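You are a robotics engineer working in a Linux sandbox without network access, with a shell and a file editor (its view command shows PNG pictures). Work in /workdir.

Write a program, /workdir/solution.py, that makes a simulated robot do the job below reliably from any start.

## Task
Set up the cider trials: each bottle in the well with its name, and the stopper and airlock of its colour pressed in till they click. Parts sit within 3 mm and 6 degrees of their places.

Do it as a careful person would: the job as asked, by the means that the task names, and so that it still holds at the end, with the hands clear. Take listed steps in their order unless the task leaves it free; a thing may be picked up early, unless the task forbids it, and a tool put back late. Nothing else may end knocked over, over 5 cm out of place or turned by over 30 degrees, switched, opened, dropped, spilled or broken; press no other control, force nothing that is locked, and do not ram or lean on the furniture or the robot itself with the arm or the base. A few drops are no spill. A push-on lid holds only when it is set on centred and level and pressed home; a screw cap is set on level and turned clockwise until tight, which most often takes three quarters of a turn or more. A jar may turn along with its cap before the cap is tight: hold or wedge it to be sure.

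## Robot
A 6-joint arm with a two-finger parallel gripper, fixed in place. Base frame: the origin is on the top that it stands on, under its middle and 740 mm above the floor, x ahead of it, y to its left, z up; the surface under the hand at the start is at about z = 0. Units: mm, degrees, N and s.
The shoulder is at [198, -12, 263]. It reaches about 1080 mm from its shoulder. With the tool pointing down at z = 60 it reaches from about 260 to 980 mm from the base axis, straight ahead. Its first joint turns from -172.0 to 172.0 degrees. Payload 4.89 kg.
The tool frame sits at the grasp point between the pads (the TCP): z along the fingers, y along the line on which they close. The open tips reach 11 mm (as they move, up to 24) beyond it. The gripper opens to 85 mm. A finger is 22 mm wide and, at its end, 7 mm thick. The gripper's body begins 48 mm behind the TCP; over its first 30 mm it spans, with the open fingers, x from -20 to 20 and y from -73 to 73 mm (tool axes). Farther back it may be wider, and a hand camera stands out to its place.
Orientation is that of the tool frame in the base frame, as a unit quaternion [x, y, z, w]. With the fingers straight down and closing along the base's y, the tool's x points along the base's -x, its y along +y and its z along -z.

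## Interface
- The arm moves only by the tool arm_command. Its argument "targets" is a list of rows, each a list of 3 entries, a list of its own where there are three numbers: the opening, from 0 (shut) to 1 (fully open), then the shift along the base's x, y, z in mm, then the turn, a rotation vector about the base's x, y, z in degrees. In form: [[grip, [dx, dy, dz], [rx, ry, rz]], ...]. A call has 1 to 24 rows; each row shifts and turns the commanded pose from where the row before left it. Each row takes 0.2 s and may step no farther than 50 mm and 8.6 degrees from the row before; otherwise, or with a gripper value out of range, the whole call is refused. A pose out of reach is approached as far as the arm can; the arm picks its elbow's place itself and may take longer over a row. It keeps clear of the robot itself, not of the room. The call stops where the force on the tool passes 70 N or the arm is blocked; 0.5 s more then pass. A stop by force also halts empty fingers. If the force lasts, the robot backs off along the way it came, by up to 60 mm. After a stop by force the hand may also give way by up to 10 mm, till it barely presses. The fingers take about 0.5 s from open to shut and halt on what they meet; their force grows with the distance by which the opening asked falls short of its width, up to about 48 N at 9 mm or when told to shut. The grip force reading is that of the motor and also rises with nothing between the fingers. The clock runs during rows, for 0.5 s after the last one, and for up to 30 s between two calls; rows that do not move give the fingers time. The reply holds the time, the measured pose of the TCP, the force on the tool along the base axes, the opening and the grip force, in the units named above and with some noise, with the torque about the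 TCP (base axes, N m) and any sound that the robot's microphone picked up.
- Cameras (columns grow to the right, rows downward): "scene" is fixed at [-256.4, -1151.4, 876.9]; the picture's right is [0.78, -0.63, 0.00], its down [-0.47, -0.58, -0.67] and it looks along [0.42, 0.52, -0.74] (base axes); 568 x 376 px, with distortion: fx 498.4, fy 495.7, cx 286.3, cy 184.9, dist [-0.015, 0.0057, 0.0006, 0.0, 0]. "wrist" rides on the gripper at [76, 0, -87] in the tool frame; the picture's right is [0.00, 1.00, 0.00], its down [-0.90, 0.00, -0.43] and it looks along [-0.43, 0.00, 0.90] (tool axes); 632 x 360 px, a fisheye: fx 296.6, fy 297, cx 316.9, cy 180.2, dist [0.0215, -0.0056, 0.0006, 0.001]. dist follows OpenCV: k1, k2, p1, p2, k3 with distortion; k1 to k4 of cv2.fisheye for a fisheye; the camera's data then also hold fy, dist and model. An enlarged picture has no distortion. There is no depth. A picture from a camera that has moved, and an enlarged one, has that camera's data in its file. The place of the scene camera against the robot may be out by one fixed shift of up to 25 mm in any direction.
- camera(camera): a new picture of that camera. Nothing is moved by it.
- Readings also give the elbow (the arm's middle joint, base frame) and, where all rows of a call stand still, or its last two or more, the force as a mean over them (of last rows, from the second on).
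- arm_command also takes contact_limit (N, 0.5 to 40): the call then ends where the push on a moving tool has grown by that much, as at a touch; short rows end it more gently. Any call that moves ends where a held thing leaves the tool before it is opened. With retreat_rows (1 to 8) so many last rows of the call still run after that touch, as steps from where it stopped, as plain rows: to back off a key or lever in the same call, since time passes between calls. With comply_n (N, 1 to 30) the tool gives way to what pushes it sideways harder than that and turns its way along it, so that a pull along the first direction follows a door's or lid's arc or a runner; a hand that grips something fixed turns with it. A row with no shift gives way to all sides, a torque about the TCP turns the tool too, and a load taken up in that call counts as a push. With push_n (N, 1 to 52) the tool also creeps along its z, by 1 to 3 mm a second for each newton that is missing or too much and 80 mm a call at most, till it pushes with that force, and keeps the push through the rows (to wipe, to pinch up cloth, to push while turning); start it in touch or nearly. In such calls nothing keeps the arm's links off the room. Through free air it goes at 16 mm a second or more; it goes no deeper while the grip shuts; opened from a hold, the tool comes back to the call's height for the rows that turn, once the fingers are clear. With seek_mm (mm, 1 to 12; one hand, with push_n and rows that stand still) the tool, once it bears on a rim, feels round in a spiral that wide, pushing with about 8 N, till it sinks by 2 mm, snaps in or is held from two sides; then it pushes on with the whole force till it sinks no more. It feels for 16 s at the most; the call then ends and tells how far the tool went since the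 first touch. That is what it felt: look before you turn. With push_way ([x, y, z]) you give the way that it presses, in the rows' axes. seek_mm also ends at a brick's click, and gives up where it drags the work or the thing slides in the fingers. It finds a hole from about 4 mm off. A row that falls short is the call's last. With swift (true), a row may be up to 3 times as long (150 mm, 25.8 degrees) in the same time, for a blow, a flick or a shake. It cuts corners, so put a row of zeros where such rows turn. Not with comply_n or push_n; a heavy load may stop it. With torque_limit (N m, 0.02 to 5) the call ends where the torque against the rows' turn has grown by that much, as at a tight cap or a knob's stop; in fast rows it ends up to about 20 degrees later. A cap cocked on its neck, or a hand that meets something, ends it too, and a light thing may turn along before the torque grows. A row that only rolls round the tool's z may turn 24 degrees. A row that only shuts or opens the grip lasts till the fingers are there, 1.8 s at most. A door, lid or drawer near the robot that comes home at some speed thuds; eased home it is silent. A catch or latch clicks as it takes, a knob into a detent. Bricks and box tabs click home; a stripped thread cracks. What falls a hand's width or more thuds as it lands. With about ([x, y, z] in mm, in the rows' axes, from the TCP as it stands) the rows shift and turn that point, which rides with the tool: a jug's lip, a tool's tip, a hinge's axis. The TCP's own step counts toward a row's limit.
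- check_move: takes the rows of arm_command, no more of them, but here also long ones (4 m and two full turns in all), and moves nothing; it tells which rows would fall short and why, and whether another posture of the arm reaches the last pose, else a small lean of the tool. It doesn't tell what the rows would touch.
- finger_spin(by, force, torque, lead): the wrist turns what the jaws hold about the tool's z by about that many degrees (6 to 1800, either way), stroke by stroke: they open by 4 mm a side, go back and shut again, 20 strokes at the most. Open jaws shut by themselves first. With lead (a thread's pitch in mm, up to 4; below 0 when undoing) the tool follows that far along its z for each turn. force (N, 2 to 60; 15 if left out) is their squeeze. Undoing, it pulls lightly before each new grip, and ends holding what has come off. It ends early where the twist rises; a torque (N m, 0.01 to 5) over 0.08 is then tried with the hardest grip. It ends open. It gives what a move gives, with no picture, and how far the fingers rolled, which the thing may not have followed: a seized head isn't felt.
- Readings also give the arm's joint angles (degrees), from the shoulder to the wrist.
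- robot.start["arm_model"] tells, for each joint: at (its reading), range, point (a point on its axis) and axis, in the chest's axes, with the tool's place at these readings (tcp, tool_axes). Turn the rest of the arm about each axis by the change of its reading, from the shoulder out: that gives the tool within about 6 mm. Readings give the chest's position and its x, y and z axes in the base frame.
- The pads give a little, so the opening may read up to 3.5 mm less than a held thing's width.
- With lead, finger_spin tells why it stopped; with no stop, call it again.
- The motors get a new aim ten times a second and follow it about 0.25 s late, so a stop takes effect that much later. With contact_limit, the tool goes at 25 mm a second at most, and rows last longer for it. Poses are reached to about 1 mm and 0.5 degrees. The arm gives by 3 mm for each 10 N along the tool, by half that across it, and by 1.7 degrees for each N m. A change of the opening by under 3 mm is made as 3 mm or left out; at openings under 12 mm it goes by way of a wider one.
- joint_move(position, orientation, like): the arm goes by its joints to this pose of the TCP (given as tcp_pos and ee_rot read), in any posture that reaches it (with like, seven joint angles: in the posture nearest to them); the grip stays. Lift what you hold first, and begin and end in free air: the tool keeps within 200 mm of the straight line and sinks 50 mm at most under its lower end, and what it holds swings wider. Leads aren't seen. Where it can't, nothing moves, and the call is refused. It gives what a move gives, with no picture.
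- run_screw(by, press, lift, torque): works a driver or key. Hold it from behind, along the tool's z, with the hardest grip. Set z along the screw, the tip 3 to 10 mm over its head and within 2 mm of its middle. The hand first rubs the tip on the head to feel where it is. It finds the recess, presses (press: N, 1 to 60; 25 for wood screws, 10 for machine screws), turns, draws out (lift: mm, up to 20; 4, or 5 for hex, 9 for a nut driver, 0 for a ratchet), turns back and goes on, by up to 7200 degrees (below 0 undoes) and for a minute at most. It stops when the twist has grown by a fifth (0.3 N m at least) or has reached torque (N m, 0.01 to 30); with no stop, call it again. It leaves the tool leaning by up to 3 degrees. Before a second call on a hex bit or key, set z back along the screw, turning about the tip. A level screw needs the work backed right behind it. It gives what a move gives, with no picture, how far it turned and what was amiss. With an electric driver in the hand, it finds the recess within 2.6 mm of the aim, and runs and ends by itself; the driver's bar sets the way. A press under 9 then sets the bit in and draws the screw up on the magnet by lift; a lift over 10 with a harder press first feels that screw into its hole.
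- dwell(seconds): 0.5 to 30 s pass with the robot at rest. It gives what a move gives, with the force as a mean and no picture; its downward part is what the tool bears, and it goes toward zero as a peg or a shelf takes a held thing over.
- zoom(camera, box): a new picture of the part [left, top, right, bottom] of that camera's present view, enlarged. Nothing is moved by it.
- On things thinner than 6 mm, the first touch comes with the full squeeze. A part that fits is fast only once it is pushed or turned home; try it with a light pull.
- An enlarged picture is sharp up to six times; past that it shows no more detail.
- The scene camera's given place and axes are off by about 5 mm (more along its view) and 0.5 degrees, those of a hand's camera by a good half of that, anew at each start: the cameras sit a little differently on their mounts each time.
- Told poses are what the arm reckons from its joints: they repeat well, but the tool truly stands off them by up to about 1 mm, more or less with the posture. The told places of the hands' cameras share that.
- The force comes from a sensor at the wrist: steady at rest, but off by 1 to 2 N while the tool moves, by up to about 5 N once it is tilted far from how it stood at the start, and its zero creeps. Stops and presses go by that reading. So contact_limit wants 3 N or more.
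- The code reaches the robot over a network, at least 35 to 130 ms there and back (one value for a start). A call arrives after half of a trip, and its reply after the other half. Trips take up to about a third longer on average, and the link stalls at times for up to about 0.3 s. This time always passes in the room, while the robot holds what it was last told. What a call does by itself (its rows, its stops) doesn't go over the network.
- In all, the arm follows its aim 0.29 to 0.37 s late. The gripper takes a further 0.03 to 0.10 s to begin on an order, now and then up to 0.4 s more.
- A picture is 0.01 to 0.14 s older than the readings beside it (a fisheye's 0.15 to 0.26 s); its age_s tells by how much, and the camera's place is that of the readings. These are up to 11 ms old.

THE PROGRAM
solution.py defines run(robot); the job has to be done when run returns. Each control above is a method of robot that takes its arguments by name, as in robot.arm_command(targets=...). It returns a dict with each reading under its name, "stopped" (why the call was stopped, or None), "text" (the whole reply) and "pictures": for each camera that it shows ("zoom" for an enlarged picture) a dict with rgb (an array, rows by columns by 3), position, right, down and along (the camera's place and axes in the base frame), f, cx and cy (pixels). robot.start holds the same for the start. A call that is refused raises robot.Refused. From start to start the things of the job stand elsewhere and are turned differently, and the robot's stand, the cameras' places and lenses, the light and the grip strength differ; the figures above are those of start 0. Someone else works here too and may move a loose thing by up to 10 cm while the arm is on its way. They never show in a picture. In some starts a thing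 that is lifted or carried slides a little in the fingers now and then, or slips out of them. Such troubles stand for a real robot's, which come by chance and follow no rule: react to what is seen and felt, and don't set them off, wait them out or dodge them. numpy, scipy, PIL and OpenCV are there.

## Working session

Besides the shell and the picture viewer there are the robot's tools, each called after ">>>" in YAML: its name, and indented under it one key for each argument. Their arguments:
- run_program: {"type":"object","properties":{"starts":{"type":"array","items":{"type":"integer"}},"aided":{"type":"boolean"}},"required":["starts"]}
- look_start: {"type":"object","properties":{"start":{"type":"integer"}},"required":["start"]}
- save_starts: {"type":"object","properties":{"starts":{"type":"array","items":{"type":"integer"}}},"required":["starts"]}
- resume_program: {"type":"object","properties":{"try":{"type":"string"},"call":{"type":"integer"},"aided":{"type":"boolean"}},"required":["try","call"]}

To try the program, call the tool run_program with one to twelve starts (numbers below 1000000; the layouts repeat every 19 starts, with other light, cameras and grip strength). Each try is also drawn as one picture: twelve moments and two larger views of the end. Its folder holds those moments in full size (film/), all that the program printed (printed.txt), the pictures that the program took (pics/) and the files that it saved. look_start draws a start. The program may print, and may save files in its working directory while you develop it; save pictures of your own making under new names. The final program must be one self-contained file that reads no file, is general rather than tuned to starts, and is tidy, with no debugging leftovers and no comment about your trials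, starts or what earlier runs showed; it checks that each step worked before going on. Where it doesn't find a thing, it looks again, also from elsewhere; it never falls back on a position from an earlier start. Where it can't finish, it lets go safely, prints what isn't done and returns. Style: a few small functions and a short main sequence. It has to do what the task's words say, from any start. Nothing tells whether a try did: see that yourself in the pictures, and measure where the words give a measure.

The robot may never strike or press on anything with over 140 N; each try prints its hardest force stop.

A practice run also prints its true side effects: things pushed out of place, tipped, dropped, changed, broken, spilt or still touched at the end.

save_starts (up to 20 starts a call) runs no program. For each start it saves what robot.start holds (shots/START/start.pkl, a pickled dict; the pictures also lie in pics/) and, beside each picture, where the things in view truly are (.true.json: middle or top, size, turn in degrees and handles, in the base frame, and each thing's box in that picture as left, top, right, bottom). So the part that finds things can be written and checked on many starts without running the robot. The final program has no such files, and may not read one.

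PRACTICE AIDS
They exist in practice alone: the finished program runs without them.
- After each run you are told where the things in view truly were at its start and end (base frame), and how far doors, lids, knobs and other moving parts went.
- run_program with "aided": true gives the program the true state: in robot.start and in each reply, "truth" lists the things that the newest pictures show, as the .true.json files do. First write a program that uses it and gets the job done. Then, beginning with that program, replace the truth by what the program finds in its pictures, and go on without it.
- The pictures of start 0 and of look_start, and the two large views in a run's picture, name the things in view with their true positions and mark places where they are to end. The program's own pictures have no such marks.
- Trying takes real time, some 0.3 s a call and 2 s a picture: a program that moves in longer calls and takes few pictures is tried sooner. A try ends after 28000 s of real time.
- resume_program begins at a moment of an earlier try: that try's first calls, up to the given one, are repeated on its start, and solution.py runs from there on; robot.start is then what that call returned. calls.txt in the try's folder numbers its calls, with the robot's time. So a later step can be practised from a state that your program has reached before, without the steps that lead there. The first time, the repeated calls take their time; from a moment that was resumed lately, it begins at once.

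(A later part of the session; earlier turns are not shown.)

```bash
cd /workdir && cat src/g_job.py; cat dev/trace.py dev/stress.py dev/dumps.py dev/mk.sh
```

```text
# ---------------------------------------------------------------- handling a part

TOUCH, HARDEST_PRESS = 8.0, 56.0
TRIES = 9       # goes at one part before it is given up


def backed(tool, distance=BACK_OFF):
    return shifted(tool, -distance * tool[:3, 2])


def near(part, home, proud=6.0):
    offset = part.centre - home.centre
    return np.hypot(*offset[:2]) < 8 and -6 < offset[2] < proud and angle(part.axis, home.axis) < 9


def sight_part(bench, part, spread=(5, 5, 1)):
    """Measures a resting part from where the hand is; gives it and the share of its outline that was seen."""
    view = bench.view(part.centre, part.kind.half_length + 30)
    lean = 0.3 if angle(part.axis, UP) < 1 else 4
    return fit_part(part, [view], bench.world, (*spread, lean, lean, lean), 7, shifted(np.eye(4), part.centre))


def pick(bench, part, grasp):
    """Checks from just before it that the part is there, takes it and lifts it."""
    arm = bench.arm
    arm.set_jaws(grasp.opening)
    bench.go([inverse(backed(grasp.tool))])
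    seen, support = sight_part(bench, part)
    if support < 0.4 or np.linalg.norm(seen.centre - part.centre) > 7:
        raise Trouble("it is no longer where it was")
    tool = bench.note(seen).pose @ np.linalg.inv(part.pose) @ grasp.tool
    arm.settle(backed(tool))
    arm.move(tool, contact_limit=TOUCH)
    short = np.linalg.norm(difference(arm.pose, tool)[:3])
    held = seen.at(np.linalg.inv(arm.pose) @ seen.pose)
    if short < 3:
        arm.set_jaws(grasp.width - part.kind.squeeze)
    if short >= 3 or not -8 < arm.width - grasp.width < 4 or not arm.holding:
        arm.set_jaws(grasp.opening)
        arm.move(backed(tool), 20)
        raise Trouble("the fingers didn't get hold of it")
    held.pose[1, 3] = 0
    bench.held, bench.held_width, bench.world = held, grasp.width, bench.world.changed(drop=[part])
    if not arm.move(shifted(arm.pose, (part.kind.entry + HOVER) * UP), 15):
        raise Trouble("it didn't come up with the hand")


def measure_held(bench, view):
    """Finds how the part sits in the fingers; it may have slid and swung between the pads."""
    def fit(shift, swing, spread):
        start = tool @ shifted(turned((0, swing, 0)), shift) @ held.pose
        return fit_outline([view], outline, start, bench.world, spread, 6, tool @ shifted(np.eye(4), (0, 0, 12)))

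    tool, held, width = bench.arm.pose, bench.held, bench.arm.width
    outline = partial(pinched_outline, held, tool, min(width / bench.held_width, 1) if held.kind is STOPPER else 1)
    pose, support = fit((0, 0, 0), 0, (2, 2, 1.5, 1, 4, 1))
    if support < 0.6 or np.abs(difference(tool @ held.pose, pose)).max() > 3:
        tries = [fit((x, 0, z), swing, (6, 2, 6, 1, 12, 1)) for x, z, swing in grid((-6, 0, 6), (0, 7), (-15, 0, 15))]
        slid = max(tries, key=lambda pair: pair[1])
        if slid[1] > max(0.55, 0.22 + 0.78 * support):
            pose, support = slid
    if support < 0.2 or not bench.arm.holding:
        raise Trouble("it isn't seen in the fingers")
    if support > 0.42:
        bench.held = held.at(np.linalg.inv(tool) @ pose)


def measure_seat(bench, view, target):
    """The target, shifted to where the picture shows the well, the bottle's mouth or the stopper; and how well."""
    world = bench.world.changed(add=[bench.in_hand()])
    if target.kind is BOTTLE:
        before = world.fixtures["rack"]
        after, support = fit_fixture("rack", before, [view], world, 5, spread=(2, 2, 0.5, 0.1, 0.1, 0.2))
    else:
        seat = world.parts[KINDS[KINDS.index(target.kind) - 1], target.colour]
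        before = seat.pose
        after, support = fit_outline([view], partial(part_outline, seat), before, world.changed(drop=[seat]),
                                     (2, 2, 0.5, 0.4, 0.4, 0.1), 5)
    shift = apply(after @ np.linalg.inv(before), target.centre[None])[0] - target.centre
    return target.at(shifted(target.pose, shift * (1, 1, 0) * (support > 0.3))), support


def hover(bench, target):
    """Brings the held part over the target; gives the grasp with which it is to be let go there."""
    grasp = access(bench.world, target, np.linalg.inv(bench.held.pose)[None], bench.held_width, -2.5)[0]
    if grasp.cost == np.inf:
        raise Trouble("there is no room for the hand there")
    bench.go([inverse(shifted(grasp.tool, (target.kind.entry + HOVER) * UP))])
    return grasp


def tool_for(bench, target):
    """The tool's pose, turned as little as may be, that puts the held part at the target."""
    return frame(target.centre, target.axis, bench.in_hand().pose[:3, 0]) @ np.linalg.inv(bench.held.pose)


def sight_seat(bench, target):
    """From one picture of the held part and its seat: the tool's pose at the seat, and how well that was seen."""
    below, radius = {BOTTLE: (72, 170), STOPPER: (18, 48), AIRLOCK: (20, 85)}[target.kind]
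    view = bench.view(bench.in_hand().centre - below * UP, radius)
    measure_held(bench, view)
    seat, support = measure_seat(bench, view, target)
    return tool_for(bench, seat), support


def aim(bench, target):
    """Lines the held part up with its seat, looking again from lower down if need be; gives the tool's pose there."""
    arm, entry = bench.arm, target.kind.entry
    tool, support = sight_seat(bench, target)
    arm.settle(shifted(tool, (entry + HOVER) * UP))
    if support < 0.5:
        arm.move(shifted(tool, (entry + 10) * UP), contact_limit=TOUCH)
        tool, _ = max((tool, support), sight_seat(bench, target), key=lambda pair: pair[1])
        arm.settle(shifted(tool, (entry + 12) * UP))
    return tool


def enter(arm, tool):
    """Lowers the part into its seat, feeling round if it meets the rim; tells whether it went in."""
    arm.move(shifted(tool, -9 * UP), contact_limit=TOUCH)
    if arm.pose[2, 3] - tool[2, 3] > 5.5:
        arm.send(np.repeat(STILL, 3, 0), push_n=14, seek_mm=5, push_way=[0, 0, -1])
    left = difference(tool, arm.pose)
    return -7 < left[2] < 5.5 and np.hypot(*left[:2]) < 6.5


def press(arm):
    """Pushes down step by step till there is a click or the force is high, then eases off."""
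    clicks, start, rest, steps = arm.clicks, arm.pose[2, 3], arm.force[2], 0
    while arm.clicks == clicks and steps < 12 and arm.force[2] - rest < HARDEST_PRESS - TOUCH:
        steps += 1
        if not arm.send(np.array([[0, 0, -2.0, 0, 0, 0]])):
            return
    arm.send(split(np.array([0, 0, 2.0 * steps - (start - arm.pose[2, 3]) + 1, 0, 0, 0]), 6))


def release(bench, opening):
    """Opens the fingers and draws them back the way they point."""
    arm, part = bench.arm, bench.in_hand()
    arm.set_jaws(opening)
    bench.held = None
    arm.move(backed(arm.pose), 20)
    return part


def stands_in_seat(bench, home):
    sight_seat(bench, home)
    return near(bench.in_hand(), home, 8)


def insert(bench, home):
    """Puts the held part into its seat and presses it; tells whether it clicked, if it has to."""
    arm, clicks, opening = bench.arm, bench.arm.clicks, bench.arm.opening
    for _ in range(3):
        grasp = hover(bench, home)
        entered = enter(arm, aim(bench, home))
        if entered and home.kind is not BOTTLE and arm.clicks == clicks:
            arm.set_jaws(0)
            press(arm)
        fast = entered if home.kind is BOTTLE else arm.clicks > clicks
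        if fast or entered and stands_in_seat(bench, home):
            release(bench, grasp.opening)
            bench.note(home)
            return fast
        arm.opening = opening
        arm.move(shifted(arm.pose, HOVER * UP), 15)
    raise Trouble("it doesn't go in")


def press_from_above(bench, part, home):
    """Presses a part that stands in its seat with the shut fingertips; tells whether it is fast."""
    arm = bench.arm
    tips = frame((part.kind.half_length + TIP) * UP, -UP)
    tool = access(bench.world, part, tips[None], 0)[0].tool
    bench.go([inverse(backed(tool, HOVER))])
    arm.set_jaws(0)
    arm.settle(backed(tool, 10))
    arm.move(backed(tool, -8), contact_limit=TOUCH)
    clicks = arm.clicks
    press(arm)
    proud = arm.pose[2, 3] - (home.pose @ tips)[2, 3]
    arm.move(backed(tool, HOVER), 15)
    arm.set_jaws(FULL_OPENING / 2)
    return arm.clicks > clicks or abs(proud) < 3


def put_down(bench, target):
    grasp = hover(bench, target)
    part = bench.in_hand()
    measure_held(bench, bench.view(part.centre, part.kind.half_length + 25))
    tool = tool_for(bench, target)
    bench.arm.settle(shifted(tool, HOVER * UP))
    bench.arm.move(shifted(tool, -4 * UP), contact_limit=5)
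    bench.note(release(bench, grasp.opening))


def set_aside(bench, part, most_tilt=180):
    """Moves a part to a clear patch of the table, where it can be taken anew; tells whether that was possible."""
    places = [place for place in spare_places(bench.world, part) if angle(place.axis, UP) < most_tilt]
    _, grasp, target = best_transfer(bench.world, part, places)
    if grasp is not None:
        pick(bench, part, grasp)
        put_down(bench, target)
    return grasp is not None


def shove(bench, part):
    """Pushes a part that the open fingers can't get round with the shut fingertips."""
    arm = bench.arm
    tool, way = best_shove(bench.world, part)
    arm.set_jaws(0)
    bench.go([inverse(shifted(tool, BACK_OFF * UP))])
    if arm.move(tool, contact_limit=TOUCH):
        arm.move(shifted(tool, way), contact_limit=TOUCH)
    bench.note(part.at(shifted(part.pose, (arm.pose - tool)[:3, 3] * (0.8, 0.8, 0))))
    arm.move(shifted(arm.pose, BACK_OFF * UP), 20)
    arm.set_jaws(FULL_OPENING / 2)


def set_down_anywhere(bench):
    """Sets the held part down on a clear patch, or else right below."""
    arm, in_part = bench.arm, np.linalg.inv(bench.held.pose)[None]
    try:
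        put_down(bench, min(spare_places(bench.world, bench.held),
                            key=lambda place: access(bench.world, place, in_part, bench.held_width, -2.5)[0].cost))
    except Trouble:
        if arm.holding:
            arm.move(shifted(arm.pose, -arm.pose[2, 3] * UP), contact_limit=5)
            bench.note(release(bench, arm.width + 12))


def recover(bench):
    """After trouble: sets down what is still in the fingers, or looks where it has fallen."""
    if bench.held is not None and bench.arm.holding:
        set_down_anywhere(bench)
    if bench.held is not None:
        bench.held = None
        with suppress(Trouble):
            survey(bench)


# ---------------------------------------------------------------- the job

def is_home(bench, home):
    seen, support = sight_part(bench, home)
    return support > 0.35 and near(seen, home)


def make_room(bench, part):
    """Moves a part that can't be taken home from where it lies, or else the neighbour that is in the way."""
    neighbours = [other for other in bench.loose_parts() if other is not part and other.distance(part.surface()).min() < 35]
    if not set_aside(bench, part) and not any(set_aside(bench, locate(bench, *other.key)) for other in neighbours):
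        shove(bench, part)


def install(bench, kind, colour):
    """One go at bringing a part home; tells whether it is there now."""
    home = bench.world.home(kind, colour)
    part = locate(bench, kind, colour)
    if near(part, home, 6 if kind is BOTTLE else kind.entry):
        return kind is BOTTLE or press_from_above(bench, part, home) and is_home(bench, home)
    for other in bench.loose_parts():
        if other is not part and home.distance(other.surface()).min() < 3:
            make_room(bench, locate(bench, *other.key))
            return False
    if kind is STOPPER and angle(part.axis, UP) > 45 and bench.tries[part.key] < TRIES - 2 and set_aside(bench, part, 1):
        return False
    _, grasp, _ = best_transfer(bench.world, part, [home])
    if grasp is None:
        make_room(bench, part)
        return False
    pick(bench, part, grasp)
    return insert(bench, home) and is_home(bench, home)


def next_part(bench):
    """What to try next: kind by kind, the farthest first, and what has failed after the others."""
    ready = [(kind, colour) for index, kind in enumerate(KINDS) for colour in COLOURS
             if (kind, colour) not in bench.done and bench.tries[kind, colour] < TRIES
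             and all((below, colour) in bench.done for below in KINDS[:index])]
    return min(ready, default=None,
               key=lambda key: (KINDS.index(key[0]), bench.tries[key], -np.linalg.norm(bench.world.home(*key).centre)))


def check_rack(bench):
    """Looks at the rack from in front; what is not seen at home there counts as not done."""
    rack = bench.world.fixtures["rack"]
    bench.face(apply(rack, np.array([[0, 0, 230.0]])), 330, wanted=rack[:3, :3] @ (0, -1, 1), right=-rack[:3, 0])
    for colour in COLOURS:
        for kind in reversed(KINDS):
            if (kind, colour) in bench.done and is_home(bench, bench.world.home(kind, colour)):
                break
            bench.done.discard((kind, colour))


def work(bench):
    while key := next_part(bench):
        bench.tries[key] += 1
        try:
            if install(bench, *key):
                bench.done.add(bench.note(bench.world.home(*key)).key)
        except Trouble as trouble:
            print(f"{key[1]} {key[0].name}: {trouble}")
            recover(bench)


def run(robot):
    bench = Bench(robot)
    try:
        first_survey(bench)
        while next_part(bench):
            work(bench)
            check_rack(bench)
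    except Trouble as trouble:
        print(f"Stopped: {trouble}")
    for kind, colour in itertools.product(KINDS, COLOURS):
        if (kind, colour) not in bench.done:
            print(f"Not done: the {colour} {kind.name} is not home.")


# ---- development tracing (not part of the program)
import pickle as _pk, time as _tm, traceback as _tb
np.set_printoptions(precision=1,suppress=True,linewidth=200)
_NAMES={'red bottle':'sweet cider bottle','yellow bottle':'dry cider bottle','green bottle':'perry bottle'}
_truth={}; _log=open('trace.txt','w'); _fits=[]; _state={'n':0,'clock':0}
def _p(*a): print(f"[{_state['n']} {_state['clock']:.0f}s]",*a,file=_log,flush=True)
def _tr(part):
    t=_truth.get(_NAMES.get(str(part),str(part)))
    return f" err{part.centre-t['centre']} tilt{angle(part.axis,UP):.0f}/{t['tilt']}" if t else f' at{part.centre} tilt{angle(part.axis,UP):.0f}'
class _Spy:
    def __init__(s,r): s._r=r; s.start=r.start; s.Refused=r.Refused
    def __getattr__(s,k):
        def f(**kw):
            r=getattr(s._r,k)(**kw); _state['n']+=1; _state['clock']=r.get('clock',_state['clock'])
            _state['g']=r.get('grasp_force',_state.get('g')); _truth.update({t['name']:t for t in r.get('truth',[])})
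            if k=='arm_command':
                o={a:b for a,b in kw.items() if a!='targets'}; small=len(kw['targets'])<=3 and max(np.abs(t[1]).max() for t in kw['targets'])<7
                if o or r['stopped'] or r.get('heard') or 'leant' in r['text'] or 'out of reach' in r['text'] or (small and np.linalg.norm(r['contact_force'])>44):
                    _p('    cmd',o,r['tcp_pos'],'F',r['contact_force'],'w',r['gripper_width'],r['grasp_force'],r.get('heard') or '',(r['stopped'] or '')[:90].replace('the force on the tool changed by as much as was asked','TOUCH').split(';')[0], ' | '.join(l[:160] for l in r['text'].split('\n') if any(w in l for w in ('leant','out of reach','first touch'))))
            return r
        return f
def _wrap(name,show):
    f=globals()[name]
    def g(*a,**k):
        t=_tm.process_time()
        try: r=f(*a,**k)
        except Trouble as e: _p(name,'TROUBLE',e); raise
        _p(name,show(r,*a),f'({_tm.process_time()-t:.1f}s)' if _tm.process_time()-t>3 else ''); return r
    globals()[name]=g
def _snap(tag,view,parts=(),extra=()):
    im=view.rgb.copy()
    for st in [part_outline(p,p.pose,view) for p in parts]+list(extra):
        for _,P,_ in st:
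            for u in view.project(P[view.shows(P)]): cv2.circle(im,(int(u[0]*16),int(u[1]*16)),14,(0,255,255),-1,cv2.LINE_AA,4)
    cv2.imwrite(f"v{_state['n']:03d}_{tag}.jpg",im[:,:,::-1])
_last={}
_view=Bench.view
def _v(s,*a): _last['view']=_view(s,*a); return _last['view']
Bench.view=_v
_pic=Arm.picture
def _pi(s,*a):
    p=_pic(s,*a); _last['pic']=p; return p
Arm.picture=_pi
def _dump(tag,bench,**k):
    W=bench.world; P=lambda p:(p.kind.name,p.colour,p.pose) if isinstance(p,Part) else p
    pic=dict(_last['pic']); pic['rgb']=cv2.imencode('.png',pic['rgb'])[1]
    _pk.dump(dict(pic=pic,wood=bench.wood,mount=bench.mount,fixtures=W.fixtures,wells=W.wells,parts=[P(p) for p in W.parts.values()],held=P(bench.held),tool=bench.arm.pose,width=bench.arm.width,truth=dict(_truth),**{a:P(b) for a,b in k.items()}),open(f"d{_state['n']:03d}_{tag}.pkl",'wb'))
_mh=measure_held
def measure_held(bench,view):
    _dump('held',bench); h0=bench.held; r=None
    try: _mh(bench,view)
    finally:
        d=difference(h0.pose,bench.held.pose); sup=fit_part(bench.in_hand(),[view],bench.world,(.1,)*6,2)[1]
        _p('  held',d,f'sup{sup:.2f} w{bench.arm.width} g{_state['g']}',_tr(bench.in_hand())); _snap('held',view,[bench.in_hand()])
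_fp=fit_outline
def fit_outline(*a,**k):
    r=_fp(*a,**k); _last['sup']=r[1]; return r
_wrap('measure_seat',lambda r,b,v,t:f"{r[0].centre-t.centre} sup{r[1]:.2f}")
_wrap('sight_part',lambda r,b,p,*a:(_snap('sight',_last['view'],[r[0]]),_dump('sight',b,part=p),f'{p} moved{r[0].centre-p.centre} sup{r[1]:.2f}'+_tr(r[0]))[2])
_wrap('find_part',lambda r,k,c,*a:f'{c} {k.name} {r[1]:.2f}'+(_tr(r[0]) if r[0] else ''))
_hm=has_moved
def has_moved(p,v,w):
    _last['sup']=1; r=_hm(p,v,w)
    if _last['sup']<.35: _p('  has_moved',p,r,round(_last['sup'],2),_tr(p)); _snap('around',v,[p])
    return r
def _bt(r,w,p,t):
    if r[1] is None: return f'{p} NONE'
    G=np.linalg.inv(p.pose)@r[1].tool
    return f'{p} c{r[0]:.0f} w{r[1].width:.0f}+{r[1].opening-r[1].width:.0f} phi{angle(G[:3,2],-UP)*np.sign(-G[2,0]+1e-9):.0f} tilt{angle(r[1].tool[:3,2],-UP):.0f}'+(' ASIDE' if r[2].centre[2]<70 else '')
_wrap('best_transfer',_bt)
_wrap('pick',lambda r,b,*a:f'w{b.arm.width} g{_state['g']} F{b.arm.force}')
_wrap('enter',lambda r,a,t:f'{r} left{(a.pose-t)[:3,3]} F{a.force}')
_wrap('insert',lambda r,*a:r); _wrap('put_down',lambda r,*a:''); _wrap('recover',lambda r,*a:''); _wrap('survey',lambda r,*a:'')
_wrap('press_from_above',lambda r,*a:r); _wrap('shove',lambda r,*a:''); _wrap('stands_in_seat',lambda r,*a:r); _wrap('check_rack',lambda r,b:len(b.done)); _wrap('hover',lambda r,*a:f'c{r.cost:.0f}')
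_wrap('measure_rack',lambda r,b,w:f"sup{_last['sup']:.2f} {b.world.fixtures['rack'][:3,3]} {difference(np.eye(4),b.mount)} {b.world.wells}")
_wrap('install',lambda r,b,k,c:f'{c} {k.name} done={r}\n')
_run=run
def run(robot):
    try: _run(_Spy(robot))
    except Exception: _p(_tb.format_exc()); raise
    print('calls',_state['n'],'clock',_state['clock'],'cpu',round(_tm.process_time()))


# ---- development: deliberate mishaps, to practise the recoveries
_hover=hover; _mis={'dropped':set(),'weak':set(),'retry':True}
def hover(bench,target):
    rng=_mis['rng']; kind=target.kind
    if target.centre[2]>70 and kind not in _mis['dropped'] and rng.random()<.6:
        _mis['dropped'].add(kind); arm=bench.arm; send=arm.send
        def cut(steps,**o):
            del arm.send; n=max(int(len(steps)*rng.choice([rng.uniform(.05,.9),1.0],p=[.7,.3])),1); send(steps[:n]); arm.set_jaws(arm.width+12); arm.rest(8); _p('MISHAP dropped',target,n,len(steps),arm.pose[:3,3]); return False
        arm.send=cut
        try: return _hover(bench,target)
        finally: arm.__dict__.pop('send',None)
    return _hover(bench,target)
_press=press
def press(arm):
    if len(_mis['weak'])<2 and arm.width>12 and _mis['rng'].random()<.4:
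        _mis['weak'].add(_state['n']); _p('MISHAP no press'); return
    _press(arm)
_run2=run
def run(robot):
    _mis['rng']=np.random.default_rng(int(abs(sum(robot.start['tcp_pos']))*10))
    _run2(robot)
from lib import *
KN={k.name:k for k in KINDS}
def P_(t): return Part(KN[t[0]],t[1],t[2]) if t is not None else None
class FakeArm: pass
def load_dump(f):
    d=pickle.load(open(f,'rb')); pic=dict(d['pic']); pic['rgb']=cv2.imdecode(pic['rgb'],1)
    b=Bench.__new__(Bench); b.arm=FakeArm(); b.arm.pose=d['tool']; b.arm.width=d['width']; b.wood=d['wood']; b.mount=d['mount']
    b.world=World(d['fixtures'],{p.key:p for p in map(P_,d['parts'])},d['wells']); b.held=P_(d['held']); b.done=set()
    v=View(pic,b.wood,b.mount); b.view=lambda *a:v
    return b,v,d
def terr(p,d):
    t=d['truth'].get(NAMES.get(str(p),str(p))); return (p.centre-t['centre'],t['tilt']) if t else (np.zeros(3)*np.nan,-1)
def over(v,parts): 
    im=v.rgb.copy()
    for p in parts:
        for _,Q,_ in part_outline(p,p.pose,v): dots(im,v,Q[v.shows(Q)],(0,255,255))
    return im
#!/bin/bash
cd /workdir
if [ "$1" = final ]; then cat src/[a-z]_*.py > solution.py; else cat src/[a-z]_*.py dev/trace.py > solution.py; fi
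python3 -m py_compile solution.py && wc -l solution.py
```

```bash
cd /workdir && export PYTHONPATH=dev:$PYTHONPATH OPENBLAS_NUM_THREADS=1; cat dev/lib.py; ls runs/028_start21/pics | sed -n '1,400p' | tr '\n' ' ' | cut -c1-1500; echo; grep -n -E "green bottle|yellow airlock|MISHAP|TROUBLE|shove" runs/028_start21/trace.txt | head -80
```

```text
import sys,pickle,json,glob,time,os
src=''.join(open(f).read() for f in sorted(glob.glob('/workdir/src/[a-z]_*.py')))
exec(compile(src,'solution_all','exec'))
np.set_printoptions(precision=2,suppress=True,linewidth=200)
S=[s for s in range(19) if s!=11]
def truth(s):
    T={}
    for cam in ['scene','wrist']:
        for t in json.load(open(f'/workdir/shots/{s}/pics/000_{cam}.true.json'))['things']: T[t['name']]=t
    return T
NAMES={'red bottle':'sweet cider bottle','yellow bottle':'dry cider bottle','green bottle':'perry bottle'}
def dots(im,view,P,col,r=1):
    for u in view.project(P): cv2.circle(im,(int(u[0]*16),int(u[1]*16)),r*16,col,-1,cv2.LINE_AA,4)
def mosaic(ims,cols,out='/workdir/dev/t.png',H=None):
    if H: ims=[cv2.resize(i,(i.shape[1]*H//i.shape[0],H),interpolation=cv2.INTER_AREA) for i in ims]
    h=max(i.shape[0] for i in ims); w=max(i.shape[1] for i in ims)
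    ims=[cv2.copyMakeBorder(i,0,h-i.shape[0],0,w-i.shape[1],0) for i in ims]
    while len(ims)%cols: ims.append(np.zeros_like(ims[0]))
    cv2.imwrite(out,np.vstack([np.hstack(ims[i:i+cols]) for i in range(0,len(ims),cols)])[:,:,::-1])
from functools import partial
def data(s): return pickle.load(open(glob.glob(f'/workdir/runs/01[123]_start{s}/views.pkl')[0],'rb'))
def true_part(kind,c,T):
    n=f'{c} {kind.name}'; t=T[NAMES.get(n,n)]; tl=np.radians(t['tilt'])
    return Part(kind,c,frame(np.array(t['centre']),-np.sin(tl)*heading(t['yaw'])+np.cos(tl)*UP))
def draw(view,stretches,col=(0,255,255),im=None):
    im=view.rgb.copy() if im is None else im
    for _,p,n in stretches: dots(im,view,p,col)
    return im
def yaw_of(T): return np.degrees(np.arctan2(T[1,0],T[0,0]))
000_scene.json 000_scene.png 000_wrist.json 000_wrist.png 001_wrist.json 001_wrist.png 002_scene.json 002_scene.png 004_zoom.json 004_zoom.png 006_zoom.json 006_zoom.png 009_zoom.json 009_zoom.png 011_zoom.json 011_zoom.png 013_zoom.json 013_zoom.png 016_zoom.json 016_zoom.png 018_zoom.json 018_zoom.png 021_zoom.json 021_zoom.png 025_zoom.json 025_zoom.png 028_zoom.json 028_zoom.png 030_zoom.json 030_zoom.png 031_zoom.json 031_zoom.png 034_zoom.json 034_zoom.png 036_zoom.json 036_zoom.png 037_zoom.json 037_zoom.png 041_zoom.json 041_zoom.png 053_zoom.json 053_zoom.png 061_zoom.json 061_zoom.png 063_zoom.json 063_zoom.png 064_zoom.json 064_zoom.png 068_zoom.json 068_zoom.png 078_zoom.json 078_zoom.png 080_zoom.json 080_zoom.png 082_zoom.json 082_zoom.png 084_zoom.json 084_zoom.png 087_zoom.json 087_zoom.png 090_zoom.json 090_zoom.png 092_zoom.json 092_zoom.png 093_zoom.json 093_zoom.png 098_zoom.json 098_zoom.png 1000_zoom.json 1000_zoom.png 1002_zoom.json 1002_zoom.png 1004_zoom.json 1004_zoom.png 1006_zoom.json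 1006_zoom.png 1008_zoom.json 1008_zoom.png 1010_zoom.json 1010_zoom.png 1011_zoom.json 1011_zoom.png 1013_zoom.json 1013_zoom.png 1015_zoom.json 1015_zoom.png 1017_zoom.json 1017_zoom.png 1019_zoom.json 1019_zoom.png 1021_zoom.json 1021_zoom.png 1023_zoom.json 1023_zoom.png 1024_zoom.json 1024_zoom.png 105_zoom.json 105_zoom.png 111_zoom.json 111_zoom.png 113_zoom.json 113_zoom.png 115_zoom.json 115_zoom.png 116_zoom.json 116_zoom.png 120_zoom.json 120_zoom.png 133_zo

4:[21 31s] find_part green bottle 0.50 err[ 0.8  2.3 -0.5] tilt0/0 
6:[21 31s] find_part yellow airlock 0.83 err[ 0.   0.5 -2.5] tilt0/0 
11:[26 54s] find_part green bottle 0.61 err[ 0.3  0.8 -0.5] tilt0/0 
12:[31 64s] find_part yellow airlock 0.52 err[ 0.5  1.5 -9.2] tilt18/0 
13:[31 64s] best_transfer yellow airlock c29 w34+16 phi30 tilt12 ASIDE (8.1s)
14:[34 79s] sight_part yellow airlock moved[ 3.2 -2.6  0.2] sup0.60 err[ 3.7 -1.2 -8.9] tilt10/0 
21:[47 103s] install green bottle done=False
28:[61 127s] pick TROUBLE it didn't come up with the hand
29:[61 127s] install TROUBLE it didn't come up with the hand
32:[71 139s] find_part green bottle 0.52 err[ 0.8  1.2 -0.5] tilt0/0 
34:[71 139s] find_part yellow airlock 0.80 err[-0.   0.9  0.2] tilt89/89 
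55:[96 204s] find_part green bottle 0.65 err[ 0.9  0.9 -0.5] tilt0/0 
56:[96 204s] best_transfer green bottle c23 w28+16 phi10 tilt10 (3.2s)
57:[99 212s] sight_part green bottle moved[0.8 0.8 0.8] sup0.79 err[1.6 1.7 0.3] tilt0/0 
61:[107 226s] MISHAP dropped green bottle 1 6 [ 129.3 -416.8  205.7]
62:[107 226s] hover TROUBLE the arm was stopped on its way
63:[107 226s] insert TROUBLE the arm was stopped on its way
64:[107 226s] install TROUBLE the arm was stopped on its way
66:[118 243s] find_part green bottle 0.51 err[43.3 12.7  0.7] tilt93/90 
68:[118 243s] find_part yellow airlock 0.31 err[1213.7  123.8  777.7] tilt149/89 
89:[143 306s] find_part green bottle 0.62 err[0.1 0.8 0.1] tilt90/90 
90:[143 306s] best_transfer green bottle NONE 
91:[143 306s] best_transfer green bottle NONE 
94:[151 339s] shove  
95:[151 339s] install green bottle done=False
97:[156 350s] find_part green bottle 0.68 err[44.7 13.4  0.7] tilt93/90 
98:[156 350s] best_transfer green bottle c49 w56+16 phi-60 tilt33 
99:[159 357s] sight_part green bottle moved[-1.9  0.5 -0.2] sup0.66 err[42.8 13.9  0.4] tilt88/90 
120:[184 448s] insert TROUBLE it doesn't go in
121:[184 448s] install TROUBLE it doesn't go in
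127:[197 468s] find_part green bottle 0.32 err[-4.8  2.8 35.3] tilt0/180 
128:[207 484s] find_part green bottle 0.47 err[ 1.1  0.7 44.8] tilt0/180 (4.5s)
130:[207 484s] find_part yellow airlock 0.34 err[1195.7  112.8  769.7] tilt0/89 
136:[212 509s] find_part green bottle 0.26 err[ 22.7  -7.9 -34. ] tilt85/180 
137:[223 530s] find_part green bottle 0.44 err[ 1.   0.3 45.5] tilt0/180 (3.9s)
139:[223 530s] find_part yellow airlock 0.43 err[1197.9  113.9  768.5] tilt165/89 
145:[229 559s] find_part green bottle 0.30 err[-0.2  6.1 31.7] tilt0/180 
146:[239 572s] find_part green bottle 0.43 err[ 1.3  1.2 43.8] tilt0/180 (3.6s)
148:[239 572s] find_part yellow airlock 0.32 err[1191.   110.8  765.9] tilt9/89 
154:[239 572s] install TROUBLE it was not found
156:[244 596s] find_part green bottle 0.25 err[ 22.9  -8.3 -32.9] tilt84/180 
157:[255 614s] find_part green bottle 0.43 err[ 0.4  0.8 45.2] tilt0/180 (4.4s)
159:[255 614s] find_part yellow airlock 0.42 err[1194.2  114.8  768.5] tilt166/89 
165:[261 642s] find_part green bottle 0.26 err[ 23.1  -7.6 -33.7] tilt84/180 
166:[271 657s] find_part green bottle 0.44 err[ 1.4  1.3 44.4] tilt0/180 (3.9s)
168:[271 657s] find_part yellow airlock 0.31 err[1196.5  110.3  765.6] tilt12/89 
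174:[277 688s] find_part green bottle 0.25 err[ 23.1  -8.  -33.3] tilt84/180 
175:[287 704s] find_part green bottle 0.39 err[ 0.4  0.  46.9] tilt0/180 
177:[287 704s] find_part yellow airlock 0.38 err[1192.5  105.1  768.4] tilt153/89 
183:[287 704s] install TROUBLE it was not found
185:[293 730s] find_part green bottle 0.23 err[ 1.5 15.5  6. ] tilt0/180 
186:[303 744s] find_part green bottle 0.46 err[ 1.6  1.7 42.5] tilt0/180 (4.5s)
188:[303 744s] find_part yellow airlock 0.35 err[1195.8  111.9  766. ] tilt0/89 
194:[308 768s] find_part green bottle 0.26 err[ 2.7 16.7  4.1] tilt0/180 
195:[319 787s] find_part green bottle 0.43 err[ 0.9  0.3 45.1] tilt0/180 (4.1s)
197:[319 787s] find_part yellow airlock 0.35 err[1192.3  110.6  768.7] tilt161/89 
203:[325 816s] find_part green bottle 0.25 err[ 22.8  -7.6 -33.6] tilt84/180 
204:[335 830s] find_part green bottle 0.42 err[ 1.2  1.  43.8] tilt0/180 (3.7s)
206:[335 830s] find_part yellow airlock 0.34 err[1198.1  114.8  769.7] tilt15/89 
212:[335 830s] install TROUBLE it was not found
214:[340 853s] find_part green bottle 0.25 err[ 23.1  -8.1 -33.4] tilt84/180 
215:[351 872s] find_part green bottle 0.45 err[ 1.   0.6 45. ] tilt0/180 (3.1s)
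217:[351 872s] find_part yellow airlock 0.32 err[1197.4  110.3  770.5] tilt11/89 
223:[357 900s] find_part green bottle 0.25 err[ 22.9  -7.9 -33.1] tilt84/180 
224:[367 914s] find_part green bottle 0.45 err[ 1.   0.8 45. ] tilt0/180 (4.0s)
226:[367 914s] find_part yellow airlock 0.31 err[1192.8   94.6  777.6] tilt156/89 
232:[372 942s] find_part green bottle 0.25 err[ 2.1 16.1  4.9] tilt0/180 
234:[381 957s] find_part green bottle 0.38 err[ 0.3  0.4 46.5] tilt0/180 
236:[381 957s] find_part yellow airlock 0.32 err[1208.8  120.5  777.8] tilt157/89 
242:[381 957s] install TROUBLE it was not found
244:[387 981s] find_part green bottle 0.26 err[ 2.7 19.2 -0.5] tilt0/180 
245:[397 995s] find_part green bottle 0.45 err[ 1.4  1.5 44. ] tilt0/180 (4.7s)
247:[397 995s] find_part yellow airlock 0.35 err[1194.8  112.8  766. ] tilt0/89 
253:[402 1020s] find_part green bottle 0.26 err[ 24.   -8.4 -30.3] tilt81/180 
254:[413 1039s] find_part green bottle 0.44 err[ 1.2  0.6 44.6] tilt0/180 (3.5s)
256:[413 1039s] find_part yellow airlock 0.31 err[1196.2  113.   765.9] tilt9/89 
262:[419 1067s] find_part green bottle 0.25 err[ 23.   -7.8 -33.9] tilt85/180 
263:[429 1080s] find_part green bottle 0.44 err[ 1.5  1.3 43.5] tilt0/180 (3.1s)
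265:[429 1080s] find_part yellow airlock 0.34 err[1196.   114.9  770.2] tilt0/89 
271:[429 1080s] install TROUBLE it was not found
```

```bash
cd /workdir && export PYTHONPATH=dev:$PYTHONPATH OPENBLAS_NUM_THREADS=1; cat dev/tile.py; python3 dev/tile.py /tmp/a.png 2 480 runs/028_start21/pics/{133,135,137,139}_zoom.png
```

```text
import sys, cv2, numpy as np
# usage: tile.py out cols height files...
out, cols, H = sys.argv[1], int(sys.argv[2]), int(sys.argv[3])
ims=[]
for f in sys.argv[4:]:
    im=cv2.imread(f); s=H/im.shape[0]
    im=cv2.resize(im,(int(im.shape[1]*s),H),interpolation=cv2.INTER_AREA if s<1 else cv2.INTER_CUBIC)
    cv2.putText(im,'/'.join(f.split('/')[-1:]).replace('.png',''),(3,14),0,0.45,(255,255,0),1); ims.append(im)
W=max(i.shape[1] for i in ims)
ims=[cv2.copyMakeBorder(i,0,0,0,W-i.shape[1],0) for i in ims]
while len(ims)%cols: ims.append(np.zeros_like(ims[0]))
cv2.imwrite(out,np.vstack([np.hstack(ims[i:i+cols]) for i in range(0,len(ims),cols)]))
```

View /tmp/a.png

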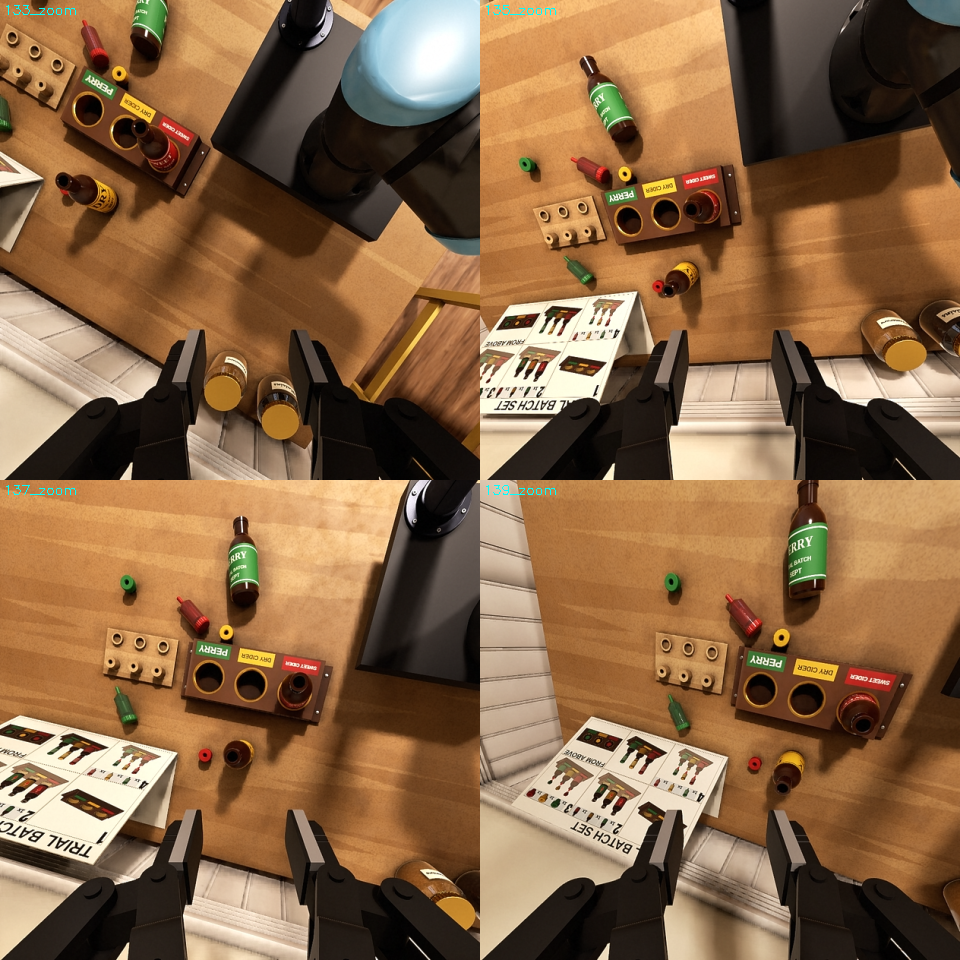

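```bash
cd /workdir && sed -n 11,35p runs/028_start21/trace.txt; sed -n 55,70p runs/028_start21/trace.txt; ls runs/028_start21/pics | grep png | awk -F_ '$1+0<165' | tr '\n' ' '
```

```text
[26 54s] find_part green bottle 0.61 err[ 0.3  0.8 -0.5] tilt0/0 
[31 64s] find_part yellow airlock 0.52 err[ 0.5  1.5 -9.2] tilt18/0 
[31 64s] best_transfer yellow airlock c29 w34+16 phi30 tilt12 ASIDE (8.1s)
[34 79s] sight_part yellow airlock moved[ 3.2 -2.6  0.2] sup0.60 err[ 3.7 -1.2 -8.9] tilt10/0 
[38 86s]     cmd {'contact_limit': 8.0} [206.5, -495.1, 88.4] F [-0.9, -0.4, 0.1] w 50.0 0.1   
[40 89s] pick w33.5 g16.3 F[-0.7  0.   0.1] 
[42 96s] hover c16 
[43 96s]   held [ 1.7  0.  -8.3 -0.4 -9.3  0.3] sup0.88 w33.5 g16.8  err[-0.1  1.5 -0.5] tilt81/80
[45 100s]     cmd {'contact_limit': 5} [-14.1, -520.0, 18.0] F [0.8, -1.3, 0.9] w 33.5 16.5  stopped in row 2: TOUCH 
[47 103s] put_down  
[47 103s] install green bottle done=False
 (14.4s)
[52 109s] find_part yellow bottle 0.71 err[ 0.6  1.3 -0.5] tilt0/0 
[52 109s] best_transfer yellow bottle c19 w28+16 phi0 tilt0 
[55 117s] sight_part yellow bottle moved[-0.1 -0.7 -0.2] sup0.81 err[ 0.5  0.6 -0.7] tilt0/0 
[59 124s]     cmd {'contact_limit': 8.0} [347.5, -392.0, 136.8] F [-0.4, 0.1, 1.1] w 44.5 0.1   
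[61 127s]     cmd {} [346.6, -392.1, 194.5] F [0.0, 0.0, 0.5] w 23.2 0.1  stopped in row 5: the held thing left the tool 
[61 127s] pick TROUBLE it didn't come up with the hand
[61 127s] install TROUBLE it didn't come up with the hand
[71 139s] find_part red bottle 0.60 err[ 1.3  1.9 -0.5] tilt0/0 
[71 139s] find_part yellow bottle 0.61 err[ 1.1  0.9 -0.5] tilt0/0 
[71 139s] find_part green bottle 0.52 err[ 0.8  1.2 -0.5] tilt0/0 
[71 139s] find_part red airlock 0.83 err[0.2 0.3 1.7] tilt91/89 
[71 139s] find_part yellow airlock 0.80 err[-0.   0.9  0.2] tilt89/89 
[71 139s] find_part green airlock 0.82 err[ 0.4 -0.   0.2] tilt89/89 
[96 204s] find_part green bottle 0.65 err[ 0.9  0.9 -0.5] tilt0/0 
[96 204s] best_transfer green bottle c23 w28+16 phi10 tilt10 (3.2s)
[99 212s] sight_part green bottle moved[0.8 0.8 0.8] sup0.79 err[1.6 1.7 0.3] tilt0/0 
[102 217s]     cmd {'contact_limit': 8.0} [112.8, -397.3, 144.8] F [-0.3, 0.0, 1.2] w 44.5 0.0   
[104 221s] pick w29.5 g25.8 F[-0.3  0.1 -3.2] 
[107 226s]     cmd {} [129.3, -416.8, 205.7] F [-0.2, 0.0, 0.9] w 42.0 0.1 thud, thud  
[107 226s] MISHAP dropped green bottle 1 6 [ 129.3 -416.8  205.7]
[107 226s] hover TROUBLE the arm was stopped on its way
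[107 226s] insert TROUBLE the arm was stopped on its way
[107 226s] install TROUBLE the arm was stopped on its way
[118 243s] find_part yellow bottle 0.57 err[ 0.   0.1 -0.5] tilt0/0 
[118 243s] find_part green bottle 0.51 err[43.3 12.7  0.7] tilt93/90 
[118 243s] find_part red airlock 0.75 err[-0.5 -0.1  0.1] tilt88/89 
[118 243s] find_part yellow airlock 0.31 err[1213.7  123.8  777.7] tilt149/89 
[118 243s] find_part green airlock 0.73 err[-0.1 -0.9  0.6] tilt89/89 
[118 243s] find_part red stopper 0.75 err[-0.5  0.7  0. ] tilt0/0 
000_scene.png 000_wrist.png 001_wrist.png 002_scene.png 004_zoom.png 006_zoom.png 009_zoom.png 011_zoom.png 013_zoom.png 016_zoom.png 018_zoom.png 021_zoom.png 025_zoom.png 028_zoom.png 030_zoom.png 031_zoom.png 034_zoom.png 036_zoom.png 037_zoom.png 041_zoom.png 053_zoom.png 061_zoom.png 063_zoom.png 064_zoom.png 068_zoom.png 078_zoom.png 080_zoom.png 082_zoom.png 084_zoom.png 087_zoom.png 090_zoom.png 092_zoom.png 093_zoom.png 098_zoom.png 105_zoom.png 111_zoom.png 113_zoom.png 115_zoom.png 116_zoom.png 120_zoom.png 133_zoom.png 135_zoom.png 137_zoom.png 139_zoom.png 141_zoom.png 144_zoom.png 146_zoom.png 147_zoom.png 152_zoom.png 159_zoom.png 164_zoom.png 
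```

```bash
cd /workdir && export PYTHONPATH=dev:$PYTHONPATH OPENBLAS_NUM_THREADS=1; ls runs/028_start21/v1[0-6]*; ls runs/028_start36/v0[3-6]*; grep -n -E "green bottle|MISHAP" runs/028_start36/trace.txt | head -20; ls runs/028_start21/pics | grep png | awk -F_ '$1+0>100 && $1+0<200' | tr '\n' ' '; sed -n '100,165p' runs/028_start21/calls.txt | cut -c1-110 | grep -v arm_command
```

```text
runs/028_start21/v127_sight.jpg
runs/028_start21/v133_held.jpg
runs/028_start21/v138_sight.jpg
runs/028_start21/v159_sight.jpg
runs/028_start21/v165_held.jpg
runs/028_start36/v059_sight.jpg
runs/028_start36/v065_held.jpg
4:[21 38s] find_part green bottle 0.63 err[-0.1  0.2 -0.5] tilt0/0 
11:[26 61s] find_part green bottle 0.65 err[ 0.6 -0.4 -0.5] tilt0/0 
12:[26 61s] best_transfer green bottle c18 w28+16 phi0 tilt0 
13:[29 72s] sight_part green bottle moved[-0.  -0.4  1. ] sup0.83 err[ 0.6 -0.8  0.5] tilt0/0 
16:[36 89s] MISHAP dropped green bottle 21 21 [ 598.4 -308.3  203.1]
22:[46 104s] find_part green bottle 0.51 err[ 34.7 -39.1  -2.3] tilt90/90 (5.1s)
32:[56 142s] find_part green bottle 0.48 err[ 27.5 -29.6  -4.9] tilt100/90 
33:[56 142s] best_transfer green bottle c37 w56+16 phi40 tilt60 ASIDE 
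34:[59 153s] sight_part green bottle moved[ 3.3 -4.2  3.8] sup0.80 err[ 30.8 -33.8  -1.1] tilt93/90 
57:[100 225s] find_part green bottle 0.32 err[ 6.1 -3.5 34.4] tilt0/180 
59:[111 247s] find_part green bottle 0.37 err[ 0.3 -1.7 41. ] tilt0/180 (4.7s)
67:[116 274s] find_part green bottle 0.24 err[-3.7 -2.3 27.4] tilt0/180 
69:[126 290s] find_part green bottle 0.37 err[ 0.4 -1.5 46.8] tilt0/180 (4.1s)
77:[131 314s] find_part green bottle 0.47 err[ 0.3 -1.4 45.3] tilt0/180 
78:[131 314s] best_transfer green bottle c18 w28+16 phi0 tilt0 (3.2s)
79:[135 327s] sight_part green bottle moved[ 0.8  0.5 -0.4] sup0.54 err[ 1.  -0.9 44.9] tilt0/180 
87:[158 366s] find_part green bottle 0.31 err[-0.1 -1.6 45.2] tilt0/180 (3.8s)
109:[186 433s] find_part green bottle 0.18 err[-7.8 -2.4 26.7] tilt0/180 
110:[197 452s] find_part green bottle 0.41 err[ 1.1 -2.9 42.1] tilt0/180 (5.7s)
118:[202 478s] find_part green bottle 0.24 err[ 4.6 21.8 -0.5] tilt0/180 
105_zoom.png 111_zoom.png 113_zoom.png 115_zoom.png 116_zoom.png 120_zoom.png 133_zoom.png 135_zoom.png 137_zoom.png 139_zoom.png 141_zoom.png 144_zoom.png 146_zoom.png 147_zoom.png 152_zoom.png 159_zoom.png 164_zoom.png 166_zoom.png 168_zoom.png 169_zoom.png 181_zoom.png 183_zoom.png 184_zoom.png 188_zoom.png 194_zoom.png 110 234.3 s zoom
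112 236.7 s zoom
114 238.7 s zoom
116 240.8 s zoom
118 243.2 s zoom
120 263.3 s zoom
122 265.8 s zoom
123 265.8 s zoom
127 280.4 s zoom
133 292.3 s zoom
138 300.2 s zoom
140 303.0 s zoom
142 306.0 s zoom
143 306.1 s zoom
153 341.3 s zoom
155 350.1 s zoom
156 350.1 s zoom
159 357.3 s zoom
165 370.4 s zoom
```

```bash
cd /workdir && export PYTHONPATH=dev:$PYTHONPATH OPENBLAS_NUM_THREADS=1; cat runs/028_start36/calls.txt | sed -n '44,62p' | grep -v arm_command; ls runs/028_start36/pics | grep png | awk -F_ '$1+0>35 && $1+0<66' | tr '\n' ' '; python3 dev/tile.py /tmp/a.png 3 400 runs/028_start21/pics/{144,146}_zoom.png runs/028_start21/v159_sight.jpg runs/028_start36/v059_sight.jpg
```

```text
44 101.5 s zoom
46 103.8 s zoom
48 129.4 s zoom
50 133.9 s zoom
51 134.0 s zoom
53 139.7 s zoom
55 142.4 s zoom
56 142.5 s zoom
59 152.7 s zoom
036_zoom.png 049_zoom.png 051_zoom.png 054_zoom.png 056_zoom.png 058_zoom.png 061_zoom.png 063_zoom.png 064_zoom.png 
```

View /tmp/a.png

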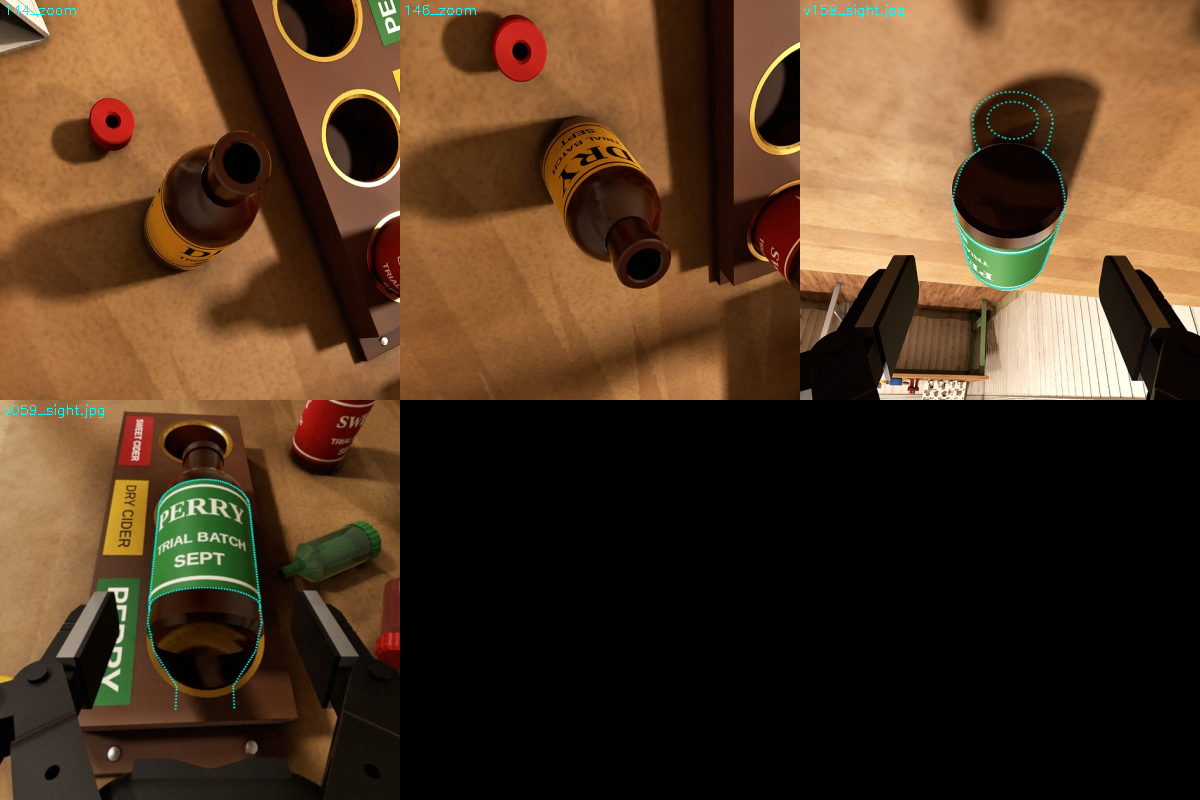

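```bash
cd /workdir && export PYTHONPATH=dev:$PYTHONPATH OPENBLAS_NUM_THREADS=1; cat runs/028_start21/pics/181_zoom.json | head -c 600; echo; ls runs/028_start36/pics | grep png | awk -F_ '$1+0>45 && $1+0<80' | tr '\n' ' '; grep -n -E "bottle.*tilt[0-9]+/(8|9|10)[0-9]" runs/0[12]*/trace.txt | grep find_part | cut -c1-150 | head -60
```

```text
{"position": [92.9, -462.6, 305.8], "right": [-0.8066, -0.4454, 0.3886], "down": [-0.1357, 0.7794, 0.6117], "along": [-0.5753, 0.4406, -0.6892], "f": 804.7, "cx": 313.7, "cy": 611.5, "age_s": 0.184}
049_zoom.png 051_zoom.png 054_zoom.png 056_zoom.png 058_zoom.png 061_zoom.png 063_zoom.png 064_zoom.png 067_zoom.png 069_zoom.png 070_zoom.png 074_zoom.png runs/016_start2/trace.txt:62:[111 239s] find_part red bottle 0.50 err[1.2 0.7 0.6] tilt89/90 (4.1s)
runs/016_start2/trace.txt:70:[116 265s] find_part red bottle 0.67 err[ 0.6 -1.1  0.2] tilt91/90 
runs/022_start13/trace.txt:51:[90 169s] find_part green bottle 0.32 err[-4.  -0.8  0.9] tilt94/90 (3.5s)
runs/022_start13/trace.txt:59:[95 190s] find_part green bottle 0.59 err[-1.5  3.5  0.6] tilt92/90 
runs/022_start16/trace.txt:39:[74 158s] find_part yellow bottle 0.57 err[-3.7  0.6 -1. ] tilt93/90 
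runs/022_start16/trace.txt:48:[84 194s] find_part yellow bottle 0.64 err[-2.2  1.2 -3.2] tilt95/90 
runs/022_start16/trace.txt:83:[145 318s] find_part yellow bottle 0.54 err[-3.3  0.8  0.8] tilt93/90 (3.5s)
runs/022_start16/trace.txt:91:[150 339s] find_part yellow bottle 0.67 err[-2.7 -0.4  0.1] tilt90/90 
runs/022_start2/trace.txt:50:[95 180s] find_part red bottle 0.53 err[ 2.  -0.7  0.2] tilt93/92 (3.3s)
runs/022_start2/trace.txt:51:[95 180s] find_part yellow bottle 0.53 err[0.9 1.2 2.2] tilt101/90 (3.9s)
runs/022_start2/trace.txt:60:[100 206s] find_part yellow bottle 0.68 err[ 0.4 -0.5  0.2] tilt91/90 
runs/022_start2/trace.txt:77:[124 249s] find_part red bottle 0.68 err[ 0.1 -0.  -0.8] tilt93/93 
runs/022_start2/trace.txt:176:[248 540s] find_part green bottle 0.12 err[  1314.8 -17804.4  60765.3] tilt90/88 
runs/022_start2/trace.txt:202:[278 614s] find_part green bottle 0.23 err[   989.1 -17596.4  60777.9] tilt78/88 
runs/022_start2/trace.txt:254:[338 758s] find_part green bottle 0.10 err[   710.6 -16794.4  60765.6] tilt93/88 
runs/022_start4/trace.txt:51:[90 178s] find_part green bottle 0.51 err[ 27.1 -30.2   0.3] tilt90/90 (3.5s)
runs/022_start4/trace.txt:59:[95 202s] find_part green bottle 0.58 err[0.7 1.8 1.1] tilt95/90 
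runs/028_start21/trace.txt:66:[118 243s] find_part green bottle 0.51 err[43.3 12.7  0.7] tilt93/90 
runs/028_start21/trace.txt:89:[143 306s] find_part green bottle 0.62 err[0.1 0.8 0.1] tilt90/90 
runs/028_start21/trace.txt:97:[156 350s] find_part green bottle 0.68 err[44.7 13.4  0.7] tilt93/90 
runs/028_start26/trace.txt:35:[69 136s] find_part yellow bottle 0.58 err[-0.4 -0.3  0.6] tilt93/90 
runs/028_start26/trace.txt:59:[96 195s] find_part yellow bottle 0.59 err[0.1 0.6 1. ] tilt94/90 
runs/028_start26/trace.txt:67:[110 225s] find_part yellow bottle 0.55 err[ 0.2 -0.   0.8] tilt94/90 
runs/028_start29/trace.txt:23:[48 96s] find_part green bottle 0.50 err[0.8 1.8 0.7] tilt93/90 
runs/028_start29/trace.txt:60:[95 195s] find_part green bottle 0.57 err[ 1.2 -0.   1.2] tilt95/90 
runs/028_start34/trace.txt:36:[71 137s] find_part yellow bottle 0.45 err[0.7 0.4 0.5] tilt92/90 
runs/028_start34/trace.txt:59:[99 201s] find_part yellow bottle 0.56 err[0.2 0.6 1.1] tilt95/90 
runs/028_start36/trace.txt:22:[46 104s] find_part green bottle 0.51 err[ 34.7 -39.1  -2.3] tilt90/90 (5.1s)
runs/028_start36/trace.txt:32:[56 142s] find_part green bottle 0.48 err[ 27.5 -29.6  -4.9] tilt100/90 
```

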